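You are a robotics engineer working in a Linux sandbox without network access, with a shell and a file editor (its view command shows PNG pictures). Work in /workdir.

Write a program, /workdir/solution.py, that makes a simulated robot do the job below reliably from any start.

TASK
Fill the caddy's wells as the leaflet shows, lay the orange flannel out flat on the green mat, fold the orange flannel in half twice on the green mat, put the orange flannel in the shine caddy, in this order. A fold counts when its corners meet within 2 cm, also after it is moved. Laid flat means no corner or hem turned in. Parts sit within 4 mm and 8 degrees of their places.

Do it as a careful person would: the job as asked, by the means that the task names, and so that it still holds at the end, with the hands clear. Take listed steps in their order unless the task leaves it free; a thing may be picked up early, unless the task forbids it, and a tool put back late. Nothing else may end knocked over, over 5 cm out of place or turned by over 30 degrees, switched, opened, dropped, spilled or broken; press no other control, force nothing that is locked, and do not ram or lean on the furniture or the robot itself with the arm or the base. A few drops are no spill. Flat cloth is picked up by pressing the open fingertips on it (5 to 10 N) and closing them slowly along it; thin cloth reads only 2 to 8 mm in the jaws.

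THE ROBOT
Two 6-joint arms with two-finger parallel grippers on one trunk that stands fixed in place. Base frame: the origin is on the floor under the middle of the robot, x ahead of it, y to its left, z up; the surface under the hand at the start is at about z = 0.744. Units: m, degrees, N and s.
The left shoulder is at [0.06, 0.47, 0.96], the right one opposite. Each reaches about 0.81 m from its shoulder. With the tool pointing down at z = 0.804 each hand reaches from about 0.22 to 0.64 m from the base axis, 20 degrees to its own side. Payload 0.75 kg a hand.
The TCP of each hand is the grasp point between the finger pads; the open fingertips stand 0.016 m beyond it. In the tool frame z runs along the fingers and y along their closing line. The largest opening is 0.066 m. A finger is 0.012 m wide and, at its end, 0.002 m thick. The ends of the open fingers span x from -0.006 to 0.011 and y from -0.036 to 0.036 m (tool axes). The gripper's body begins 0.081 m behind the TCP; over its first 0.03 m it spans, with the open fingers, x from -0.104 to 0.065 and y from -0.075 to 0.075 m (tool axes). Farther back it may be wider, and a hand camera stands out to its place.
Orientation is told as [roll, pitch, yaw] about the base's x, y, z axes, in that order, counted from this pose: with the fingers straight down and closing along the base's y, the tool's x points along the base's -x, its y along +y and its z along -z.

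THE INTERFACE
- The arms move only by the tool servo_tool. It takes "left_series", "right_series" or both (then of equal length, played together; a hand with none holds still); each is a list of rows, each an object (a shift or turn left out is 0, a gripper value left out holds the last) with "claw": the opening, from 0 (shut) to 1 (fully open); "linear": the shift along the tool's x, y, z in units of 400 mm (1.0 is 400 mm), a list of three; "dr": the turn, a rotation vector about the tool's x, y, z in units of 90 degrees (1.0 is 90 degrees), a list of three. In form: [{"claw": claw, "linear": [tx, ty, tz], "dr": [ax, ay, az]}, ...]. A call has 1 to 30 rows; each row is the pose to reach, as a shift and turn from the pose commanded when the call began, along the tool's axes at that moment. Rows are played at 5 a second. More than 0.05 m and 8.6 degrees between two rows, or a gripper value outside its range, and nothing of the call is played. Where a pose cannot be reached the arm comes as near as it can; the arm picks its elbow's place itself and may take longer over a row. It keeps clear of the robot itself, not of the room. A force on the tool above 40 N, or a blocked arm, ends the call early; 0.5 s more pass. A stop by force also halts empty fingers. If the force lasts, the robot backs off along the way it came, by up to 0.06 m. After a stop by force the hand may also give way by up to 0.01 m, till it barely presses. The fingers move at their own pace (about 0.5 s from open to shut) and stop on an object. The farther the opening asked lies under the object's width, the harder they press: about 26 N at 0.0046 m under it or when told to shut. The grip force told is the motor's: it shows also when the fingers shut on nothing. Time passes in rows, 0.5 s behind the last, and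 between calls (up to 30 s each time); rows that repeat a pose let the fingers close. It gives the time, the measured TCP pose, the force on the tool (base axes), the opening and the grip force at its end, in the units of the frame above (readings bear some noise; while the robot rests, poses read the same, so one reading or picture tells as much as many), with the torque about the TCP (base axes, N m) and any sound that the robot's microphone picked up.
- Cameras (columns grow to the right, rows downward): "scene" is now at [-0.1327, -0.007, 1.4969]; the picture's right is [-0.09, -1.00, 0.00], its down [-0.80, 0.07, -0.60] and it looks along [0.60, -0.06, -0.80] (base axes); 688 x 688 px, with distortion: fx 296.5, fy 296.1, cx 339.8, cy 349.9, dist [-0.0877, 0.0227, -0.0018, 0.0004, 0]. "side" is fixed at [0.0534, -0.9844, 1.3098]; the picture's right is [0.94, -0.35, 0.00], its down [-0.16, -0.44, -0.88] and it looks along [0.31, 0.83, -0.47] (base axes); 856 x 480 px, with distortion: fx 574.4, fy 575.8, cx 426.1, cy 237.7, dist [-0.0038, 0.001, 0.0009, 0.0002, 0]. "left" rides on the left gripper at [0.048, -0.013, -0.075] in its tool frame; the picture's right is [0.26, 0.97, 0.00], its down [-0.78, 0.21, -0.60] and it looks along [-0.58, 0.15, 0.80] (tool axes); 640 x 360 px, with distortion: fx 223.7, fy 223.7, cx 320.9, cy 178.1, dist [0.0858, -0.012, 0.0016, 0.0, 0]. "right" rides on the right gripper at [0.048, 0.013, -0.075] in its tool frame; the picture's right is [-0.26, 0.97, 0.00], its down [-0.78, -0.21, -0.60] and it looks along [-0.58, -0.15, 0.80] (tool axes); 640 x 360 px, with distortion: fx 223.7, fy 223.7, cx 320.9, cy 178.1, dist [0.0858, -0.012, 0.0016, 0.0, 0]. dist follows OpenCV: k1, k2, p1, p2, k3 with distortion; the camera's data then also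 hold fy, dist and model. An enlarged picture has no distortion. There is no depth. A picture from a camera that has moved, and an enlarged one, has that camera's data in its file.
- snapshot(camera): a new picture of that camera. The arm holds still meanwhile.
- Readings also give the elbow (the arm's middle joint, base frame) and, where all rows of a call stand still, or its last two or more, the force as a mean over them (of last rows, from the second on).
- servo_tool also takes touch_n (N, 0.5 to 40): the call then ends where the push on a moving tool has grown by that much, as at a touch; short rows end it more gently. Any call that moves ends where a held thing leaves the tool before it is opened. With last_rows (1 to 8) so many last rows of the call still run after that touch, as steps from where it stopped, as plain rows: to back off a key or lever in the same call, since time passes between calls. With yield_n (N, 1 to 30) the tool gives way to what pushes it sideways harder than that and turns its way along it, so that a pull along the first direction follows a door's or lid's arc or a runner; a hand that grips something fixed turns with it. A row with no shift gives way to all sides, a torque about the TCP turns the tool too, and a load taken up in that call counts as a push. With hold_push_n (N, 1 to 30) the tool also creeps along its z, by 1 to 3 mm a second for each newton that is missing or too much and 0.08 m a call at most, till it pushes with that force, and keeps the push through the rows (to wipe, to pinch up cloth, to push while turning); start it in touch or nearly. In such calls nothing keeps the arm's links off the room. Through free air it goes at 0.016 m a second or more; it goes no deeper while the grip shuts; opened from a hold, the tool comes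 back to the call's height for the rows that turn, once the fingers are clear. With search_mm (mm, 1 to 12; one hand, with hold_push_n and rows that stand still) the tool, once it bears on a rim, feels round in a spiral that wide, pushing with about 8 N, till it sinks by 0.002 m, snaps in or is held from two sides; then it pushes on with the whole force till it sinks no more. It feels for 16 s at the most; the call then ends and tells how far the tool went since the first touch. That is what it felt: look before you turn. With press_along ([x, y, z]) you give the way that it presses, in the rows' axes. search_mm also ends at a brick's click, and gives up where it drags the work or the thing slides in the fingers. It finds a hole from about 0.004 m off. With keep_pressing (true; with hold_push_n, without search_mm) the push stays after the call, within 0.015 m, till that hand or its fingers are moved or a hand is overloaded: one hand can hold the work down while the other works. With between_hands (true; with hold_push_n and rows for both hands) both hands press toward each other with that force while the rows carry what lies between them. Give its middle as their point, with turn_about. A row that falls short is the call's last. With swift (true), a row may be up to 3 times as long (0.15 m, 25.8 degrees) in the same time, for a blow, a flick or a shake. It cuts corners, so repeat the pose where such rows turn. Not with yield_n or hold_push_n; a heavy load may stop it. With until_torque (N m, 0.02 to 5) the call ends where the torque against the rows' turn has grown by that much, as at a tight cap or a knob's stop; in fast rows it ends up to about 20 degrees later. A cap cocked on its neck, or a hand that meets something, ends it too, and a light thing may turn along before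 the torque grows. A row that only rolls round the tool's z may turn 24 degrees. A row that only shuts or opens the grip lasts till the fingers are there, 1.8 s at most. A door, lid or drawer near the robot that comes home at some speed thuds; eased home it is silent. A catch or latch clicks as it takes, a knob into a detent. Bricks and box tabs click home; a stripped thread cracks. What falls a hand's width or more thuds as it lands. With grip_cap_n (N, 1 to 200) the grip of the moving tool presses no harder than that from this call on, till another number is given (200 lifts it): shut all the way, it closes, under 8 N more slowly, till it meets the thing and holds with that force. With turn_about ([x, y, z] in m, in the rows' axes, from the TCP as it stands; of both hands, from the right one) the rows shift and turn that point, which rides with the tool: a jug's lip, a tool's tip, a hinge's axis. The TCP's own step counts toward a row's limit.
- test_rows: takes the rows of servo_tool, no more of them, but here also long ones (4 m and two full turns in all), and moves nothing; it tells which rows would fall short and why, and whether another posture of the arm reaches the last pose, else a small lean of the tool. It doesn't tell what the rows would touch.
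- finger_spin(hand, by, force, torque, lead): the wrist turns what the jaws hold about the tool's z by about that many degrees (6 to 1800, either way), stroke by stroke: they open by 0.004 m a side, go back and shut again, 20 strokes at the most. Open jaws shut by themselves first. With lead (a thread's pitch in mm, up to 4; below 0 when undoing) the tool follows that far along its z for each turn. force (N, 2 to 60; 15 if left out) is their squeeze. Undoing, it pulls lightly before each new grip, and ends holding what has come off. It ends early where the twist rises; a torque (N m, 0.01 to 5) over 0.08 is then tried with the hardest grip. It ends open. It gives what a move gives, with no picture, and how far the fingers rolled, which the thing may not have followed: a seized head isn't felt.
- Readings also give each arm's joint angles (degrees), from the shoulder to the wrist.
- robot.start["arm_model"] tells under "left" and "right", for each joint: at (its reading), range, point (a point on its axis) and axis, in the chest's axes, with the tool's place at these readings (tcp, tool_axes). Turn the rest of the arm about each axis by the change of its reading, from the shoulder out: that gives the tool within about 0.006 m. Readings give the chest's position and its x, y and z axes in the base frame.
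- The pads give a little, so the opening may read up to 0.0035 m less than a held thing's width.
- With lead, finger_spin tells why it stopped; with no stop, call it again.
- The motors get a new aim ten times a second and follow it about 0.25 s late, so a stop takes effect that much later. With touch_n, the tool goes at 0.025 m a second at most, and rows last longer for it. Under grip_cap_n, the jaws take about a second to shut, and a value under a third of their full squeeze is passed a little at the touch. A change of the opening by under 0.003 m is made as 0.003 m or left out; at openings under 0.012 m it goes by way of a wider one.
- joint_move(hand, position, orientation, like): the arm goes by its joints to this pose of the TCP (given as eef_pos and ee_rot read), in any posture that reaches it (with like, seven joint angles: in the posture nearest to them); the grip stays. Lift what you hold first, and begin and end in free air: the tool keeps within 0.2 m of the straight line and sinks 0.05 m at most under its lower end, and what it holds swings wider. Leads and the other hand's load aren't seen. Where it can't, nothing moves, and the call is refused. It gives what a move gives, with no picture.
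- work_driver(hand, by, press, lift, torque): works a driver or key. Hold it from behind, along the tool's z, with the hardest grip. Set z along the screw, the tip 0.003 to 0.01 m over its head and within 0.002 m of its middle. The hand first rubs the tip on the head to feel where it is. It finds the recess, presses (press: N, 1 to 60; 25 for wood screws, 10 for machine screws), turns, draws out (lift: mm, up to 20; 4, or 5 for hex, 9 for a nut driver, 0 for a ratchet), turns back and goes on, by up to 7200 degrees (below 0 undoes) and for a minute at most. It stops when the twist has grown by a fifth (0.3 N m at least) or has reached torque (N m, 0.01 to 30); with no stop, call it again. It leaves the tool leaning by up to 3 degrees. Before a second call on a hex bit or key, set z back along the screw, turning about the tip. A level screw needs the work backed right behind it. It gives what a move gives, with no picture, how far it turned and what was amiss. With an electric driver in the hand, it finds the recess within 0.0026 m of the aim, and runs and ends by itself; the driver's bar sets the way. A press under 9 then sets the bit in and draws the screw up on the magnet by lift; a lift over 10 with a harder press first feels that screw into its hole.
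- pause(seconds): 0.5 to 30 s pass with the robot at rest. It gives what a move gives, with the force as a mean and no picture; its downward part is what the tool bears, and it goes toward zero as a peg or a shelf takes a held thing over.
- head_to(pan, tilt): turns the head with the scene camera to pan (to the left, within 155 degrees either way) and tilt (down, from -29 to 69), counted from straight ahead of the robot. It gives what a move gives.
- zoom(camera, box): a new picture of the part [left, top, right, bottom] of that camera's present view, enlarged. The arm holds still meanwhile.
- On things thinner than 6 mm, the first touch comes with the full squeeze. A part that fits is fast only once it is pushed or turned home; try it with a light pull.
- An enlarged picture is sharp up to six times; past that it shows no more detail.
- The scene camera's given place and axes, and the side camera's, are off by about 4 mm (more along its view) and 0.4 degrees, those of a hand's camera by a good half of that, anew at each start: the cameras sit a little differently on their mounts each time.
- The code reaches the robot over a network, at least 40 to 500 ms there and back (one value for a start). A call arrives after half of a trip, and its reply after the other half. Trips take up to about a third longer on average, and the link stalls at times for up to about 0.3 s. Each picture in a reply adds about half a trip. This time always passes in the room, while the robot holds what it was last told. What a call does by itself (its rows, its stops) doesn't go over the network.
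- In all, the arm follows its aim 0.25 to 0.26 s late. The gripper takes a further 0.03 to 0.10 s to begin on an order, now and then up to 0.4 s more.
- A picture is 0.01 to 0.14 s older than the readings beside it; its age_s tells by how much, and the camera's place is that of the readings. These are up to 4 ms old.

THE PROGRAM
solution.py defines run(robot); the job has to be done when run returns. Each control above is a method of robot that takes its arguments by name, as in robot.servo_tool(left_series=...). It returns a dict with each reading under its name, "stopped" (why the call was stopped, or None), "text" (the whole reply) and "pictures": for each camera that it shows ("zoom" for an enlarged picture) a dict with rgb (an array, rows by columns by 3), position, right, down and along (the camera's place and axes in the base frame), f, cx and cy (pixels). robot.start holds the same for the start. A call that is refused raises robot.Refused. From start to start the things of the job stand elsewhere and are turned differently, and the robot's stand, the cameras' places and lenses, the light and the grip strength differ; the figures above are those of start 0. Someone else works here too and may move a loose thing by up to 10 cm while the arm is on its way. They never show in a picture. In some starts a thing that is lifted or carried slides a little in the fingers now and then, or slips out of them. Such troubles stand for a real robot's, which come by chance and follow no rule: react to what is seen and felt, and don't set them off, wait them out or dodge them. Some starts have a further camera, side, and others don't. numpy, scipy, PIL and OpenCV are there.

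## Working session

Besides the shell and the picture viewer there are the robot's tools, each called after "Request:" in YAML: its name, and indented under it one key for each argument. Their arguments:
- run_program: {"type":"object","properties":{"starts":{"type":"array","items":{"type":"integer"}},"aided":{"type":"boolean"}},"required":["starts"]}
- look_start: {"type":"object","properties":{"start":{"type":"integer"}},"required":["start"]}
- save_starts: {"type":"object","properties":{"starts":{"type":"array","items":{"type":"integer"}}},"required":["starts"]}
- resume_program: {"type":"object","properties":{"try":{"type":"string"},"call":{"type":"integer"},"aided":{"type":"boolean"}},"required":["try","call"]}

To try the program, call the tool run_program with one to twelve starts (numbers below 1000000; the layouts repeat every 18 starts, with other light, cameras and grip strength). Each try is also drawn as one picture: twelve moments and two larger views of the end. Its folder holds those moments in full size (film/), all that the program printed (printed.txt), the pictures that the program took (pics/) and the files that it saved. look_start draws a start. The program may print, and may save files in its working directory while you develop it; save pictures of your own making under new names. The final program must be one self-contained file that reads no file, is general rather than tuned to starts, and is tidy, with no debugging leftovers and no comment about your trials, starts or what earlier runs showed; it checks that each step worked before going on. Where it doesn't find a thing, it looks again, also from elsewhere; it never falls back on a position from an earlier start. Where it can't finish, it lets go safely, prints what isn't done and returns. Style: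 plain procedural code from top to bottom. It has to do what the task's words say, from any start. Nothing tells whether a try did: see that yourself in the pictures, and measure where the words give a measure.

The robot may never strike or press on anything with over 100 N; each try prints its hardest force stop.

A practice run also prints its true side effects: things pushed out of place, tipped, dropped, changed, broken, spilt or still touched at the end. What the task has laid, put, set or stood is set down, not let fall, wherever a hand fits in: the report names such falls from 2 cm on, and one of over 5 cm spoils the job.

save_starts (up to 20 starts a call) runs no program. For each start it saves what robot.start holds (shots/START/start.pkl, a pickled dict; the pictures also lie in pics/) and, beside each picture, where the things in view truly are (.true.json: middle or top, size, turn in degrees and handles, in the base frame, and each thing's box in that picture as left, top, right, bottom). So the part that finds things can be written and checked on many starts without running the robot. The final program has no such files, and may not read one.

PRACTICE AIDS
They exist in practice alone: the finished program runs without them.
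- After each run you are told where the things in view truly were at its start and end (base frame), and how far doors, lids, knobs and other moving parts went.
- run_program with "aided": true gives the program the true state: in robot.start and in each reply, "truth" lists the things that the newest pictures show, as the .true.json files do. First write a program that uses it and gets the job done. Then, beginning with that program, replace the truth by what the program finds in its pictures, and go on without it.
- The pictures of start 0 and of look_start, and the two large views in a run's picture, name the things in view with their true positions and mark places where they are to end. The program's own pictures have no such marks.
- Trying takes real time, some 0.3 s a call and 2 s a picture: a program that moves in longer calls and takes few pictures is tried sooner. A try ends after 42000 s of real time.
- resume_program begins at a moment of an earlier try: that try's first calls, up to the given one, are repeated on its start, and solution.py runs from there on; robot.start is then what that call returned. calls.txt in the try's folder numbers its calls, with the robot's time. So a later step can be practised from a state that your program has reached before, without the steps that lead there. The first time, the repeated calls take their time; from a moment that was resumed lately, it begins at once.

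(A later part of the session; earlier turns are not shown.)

```bash
cd /workdir && cat dev/25_hands.py
```

```text
# ---------------------------------------------------------------- placing the fingertips

# Points that enclose the gripper's body, the housing on its front and the camera on its back, in tool axes.
HAND_HULL = np.array([[x, y, z] for x in (-0.035, 0.035) for y in (-0.075, 0.075) for z in (-0.075, -0.15)]
                     + [[x, y, z] for x, z in ((-0.104, -0.081), (-0.13, -0.11), (-0.11, -0.15), (0.068, -0.06))
                        for y in (-0.028, 0.028)])


def tips_at(point, axes):
    return point - axes @ FINGERTIP, axes


def tips_of(hand):
    position, axes = hand_pose(hand)
    return position + axes @ FINGERTIP


def shifted(pose, shift):
    return pose[0] + shift, pose[1]


def level(vector):
    return unit(at_height(vector, 0.0))


def other(hand):
    return HANDS[hand == "left"]


def surface_at(points):
    """The points on the bench, the mat or the caddy under or over these."""
    points = np.array(points, float)
    in_caddy = to_frame(state["caddy"], points)[..., :2]
    on_mat = np.all(np.abs(to_frame(state["mat"], points)[..., :2]) < MAT_HALF + 0.01, -1)
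    points[..., 2] = np.where(np.all(np.abs(in_caddy) < CADDY_HALF, -1),
                              np.where(in_caddy[..., 0] < DECK_BACK, DECK_Z, TRAY_Z), np.where(on_mat, MAT_Z, BENCH_Z))
    return points


def is_free(hand, position, axes, width=0.05):
    """Whether a pose is within reach, with a little to spare, and clear of bench, robot's stand and leaflet."""
    if not within_reach(hand, position + 0.012 * outward(hand, position) - 0.01 * UP, axes):
        return False
    fingers = [[x * (0.008 + 0.3 * rise), y * (width / 2 + 0.004 + 0.55 * rise), TIP - rise]
               for rise in np.arange(0.036, 0.08, 0.006) for x in (1, -1) for y in (1, -1)]
    shape = np.r_[HAND_HULL, fingers]
    aim = motor_aim(hand, readings_for(hand, position, axes), 0.0)
    hull = position + shape @ axes.T
    both = np.r_[hull, aim[0] + shape @ aim[1].T]
    beyond = to_frame(state["mat"], hull)[:, 0] - MAT_HALF - 0.5 * (hull[:, 2] - BENCH_Z)
    return bool(hull[:, 2].min() > MAT_Z + 0.006 and not np.any((both[:, 0] < PLATFORM_X) & (both[:, 2] < PLATFORM_Z + 0.005))
                and not np.any((beyond > 0) & (hull[:, 2] < 1.03) & (hull[:, 1] < state["mat"][1] + 0.13)))


def leaning(hand, point, facing, toward, leans, tilt=np.zeros(3)):
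    """The first free pose with the fingertips at a point, among those that lean toward a direction by these degrees."""
    for lean in leans:
        pose = tips_at(point, tool_axes(facing, np.radians(lean * toward + tilt)))
        if is_free(hand, *pose):
            return pose
    return None


def carrying(hand, point, facing, tilt=np.zeros(3), least=0):
    """A free pose with the fingertips at a point, or as near it as there is one, leaning no more than it must."""
    home = at_height(SHOULDER[hand] + 0.35 * heading(-0.7 * SIDE[hand]), max(point[2], 0.9))
    for share in np.linspace(0, 1, 41):
        place = point + share * (home - point)
        pose = (leaning(hand, place, facing, outward(hand, place), range(least, 75, 2), tilt)
                or leaning(hand, place, facing, -heading(0), range(3, 31, 3), tilt))
        if pose is not None:
            return pose
    raise Trouble("a place is out of reach")


def apart(poses):
    """Whether the two hands are clear of each other in these poses."""
    hulls = [poses[hand][0] + HAND_HULL @ poses[hand][1].T for hand in HANDS]
    ways = np.array([heading(angle) + slope * UP for angle in np.arange(0, 6.3, 0.1) for slope in (-0.4, -0.2, 0, 0.2, 0.4)]).T
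    return bool(np.any((hulls[0] @ ways).min(0) > (hulls[1] @ ways).max(0)))


def go(poses, shift=np.zeros(3), **options):
    return follow({hand: [shifted(pose, shift)] for hand, pose in poses.items()}, **options)


def goals(hands):
    return {hand: state["goal"][hand] for hand in hands}


def approach(poses, height=0.07):
    """Brings hands from where they are to a height over their poses, keeping well above the bench."""
    paths = {}
    for hand, pose in poses.items():
        above = shifted(pose, height * UP)
        on_way = blend(hand, state["goal"][hand], above, 0.6, True)
        paths[hand] = [(at_height(on_way[0], max(on_way[0][2], 0.93)), on_way[1]), above]
    follow(paths, step=0.045, swing=True)


def push_down(hands, push):
    """The options of a call in which the hands press straight down."""
    down = np.zeros(3)
    for hand in hands:
        high, low = (pose_of(hand, readings_for(hand, *shifted(state["goal"][hand], z * UP))) for z in (0.0, -0.01))
        down += unit(low[0] - high[0]) @ state["aim"][hand][1]
    return {"hold_push_n": push, "press_along": unit(down).tolist()}


def pitched(facing, pitch):
    return tool_axes(facing, pitch * heading(facing))


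def facing_of(hand):
    return attitude(state["goal"][hand][1])[0]


def held_point(hand):
    position, axes = state["goal"][hand]
    return position + axes @ FINGERTIP
```

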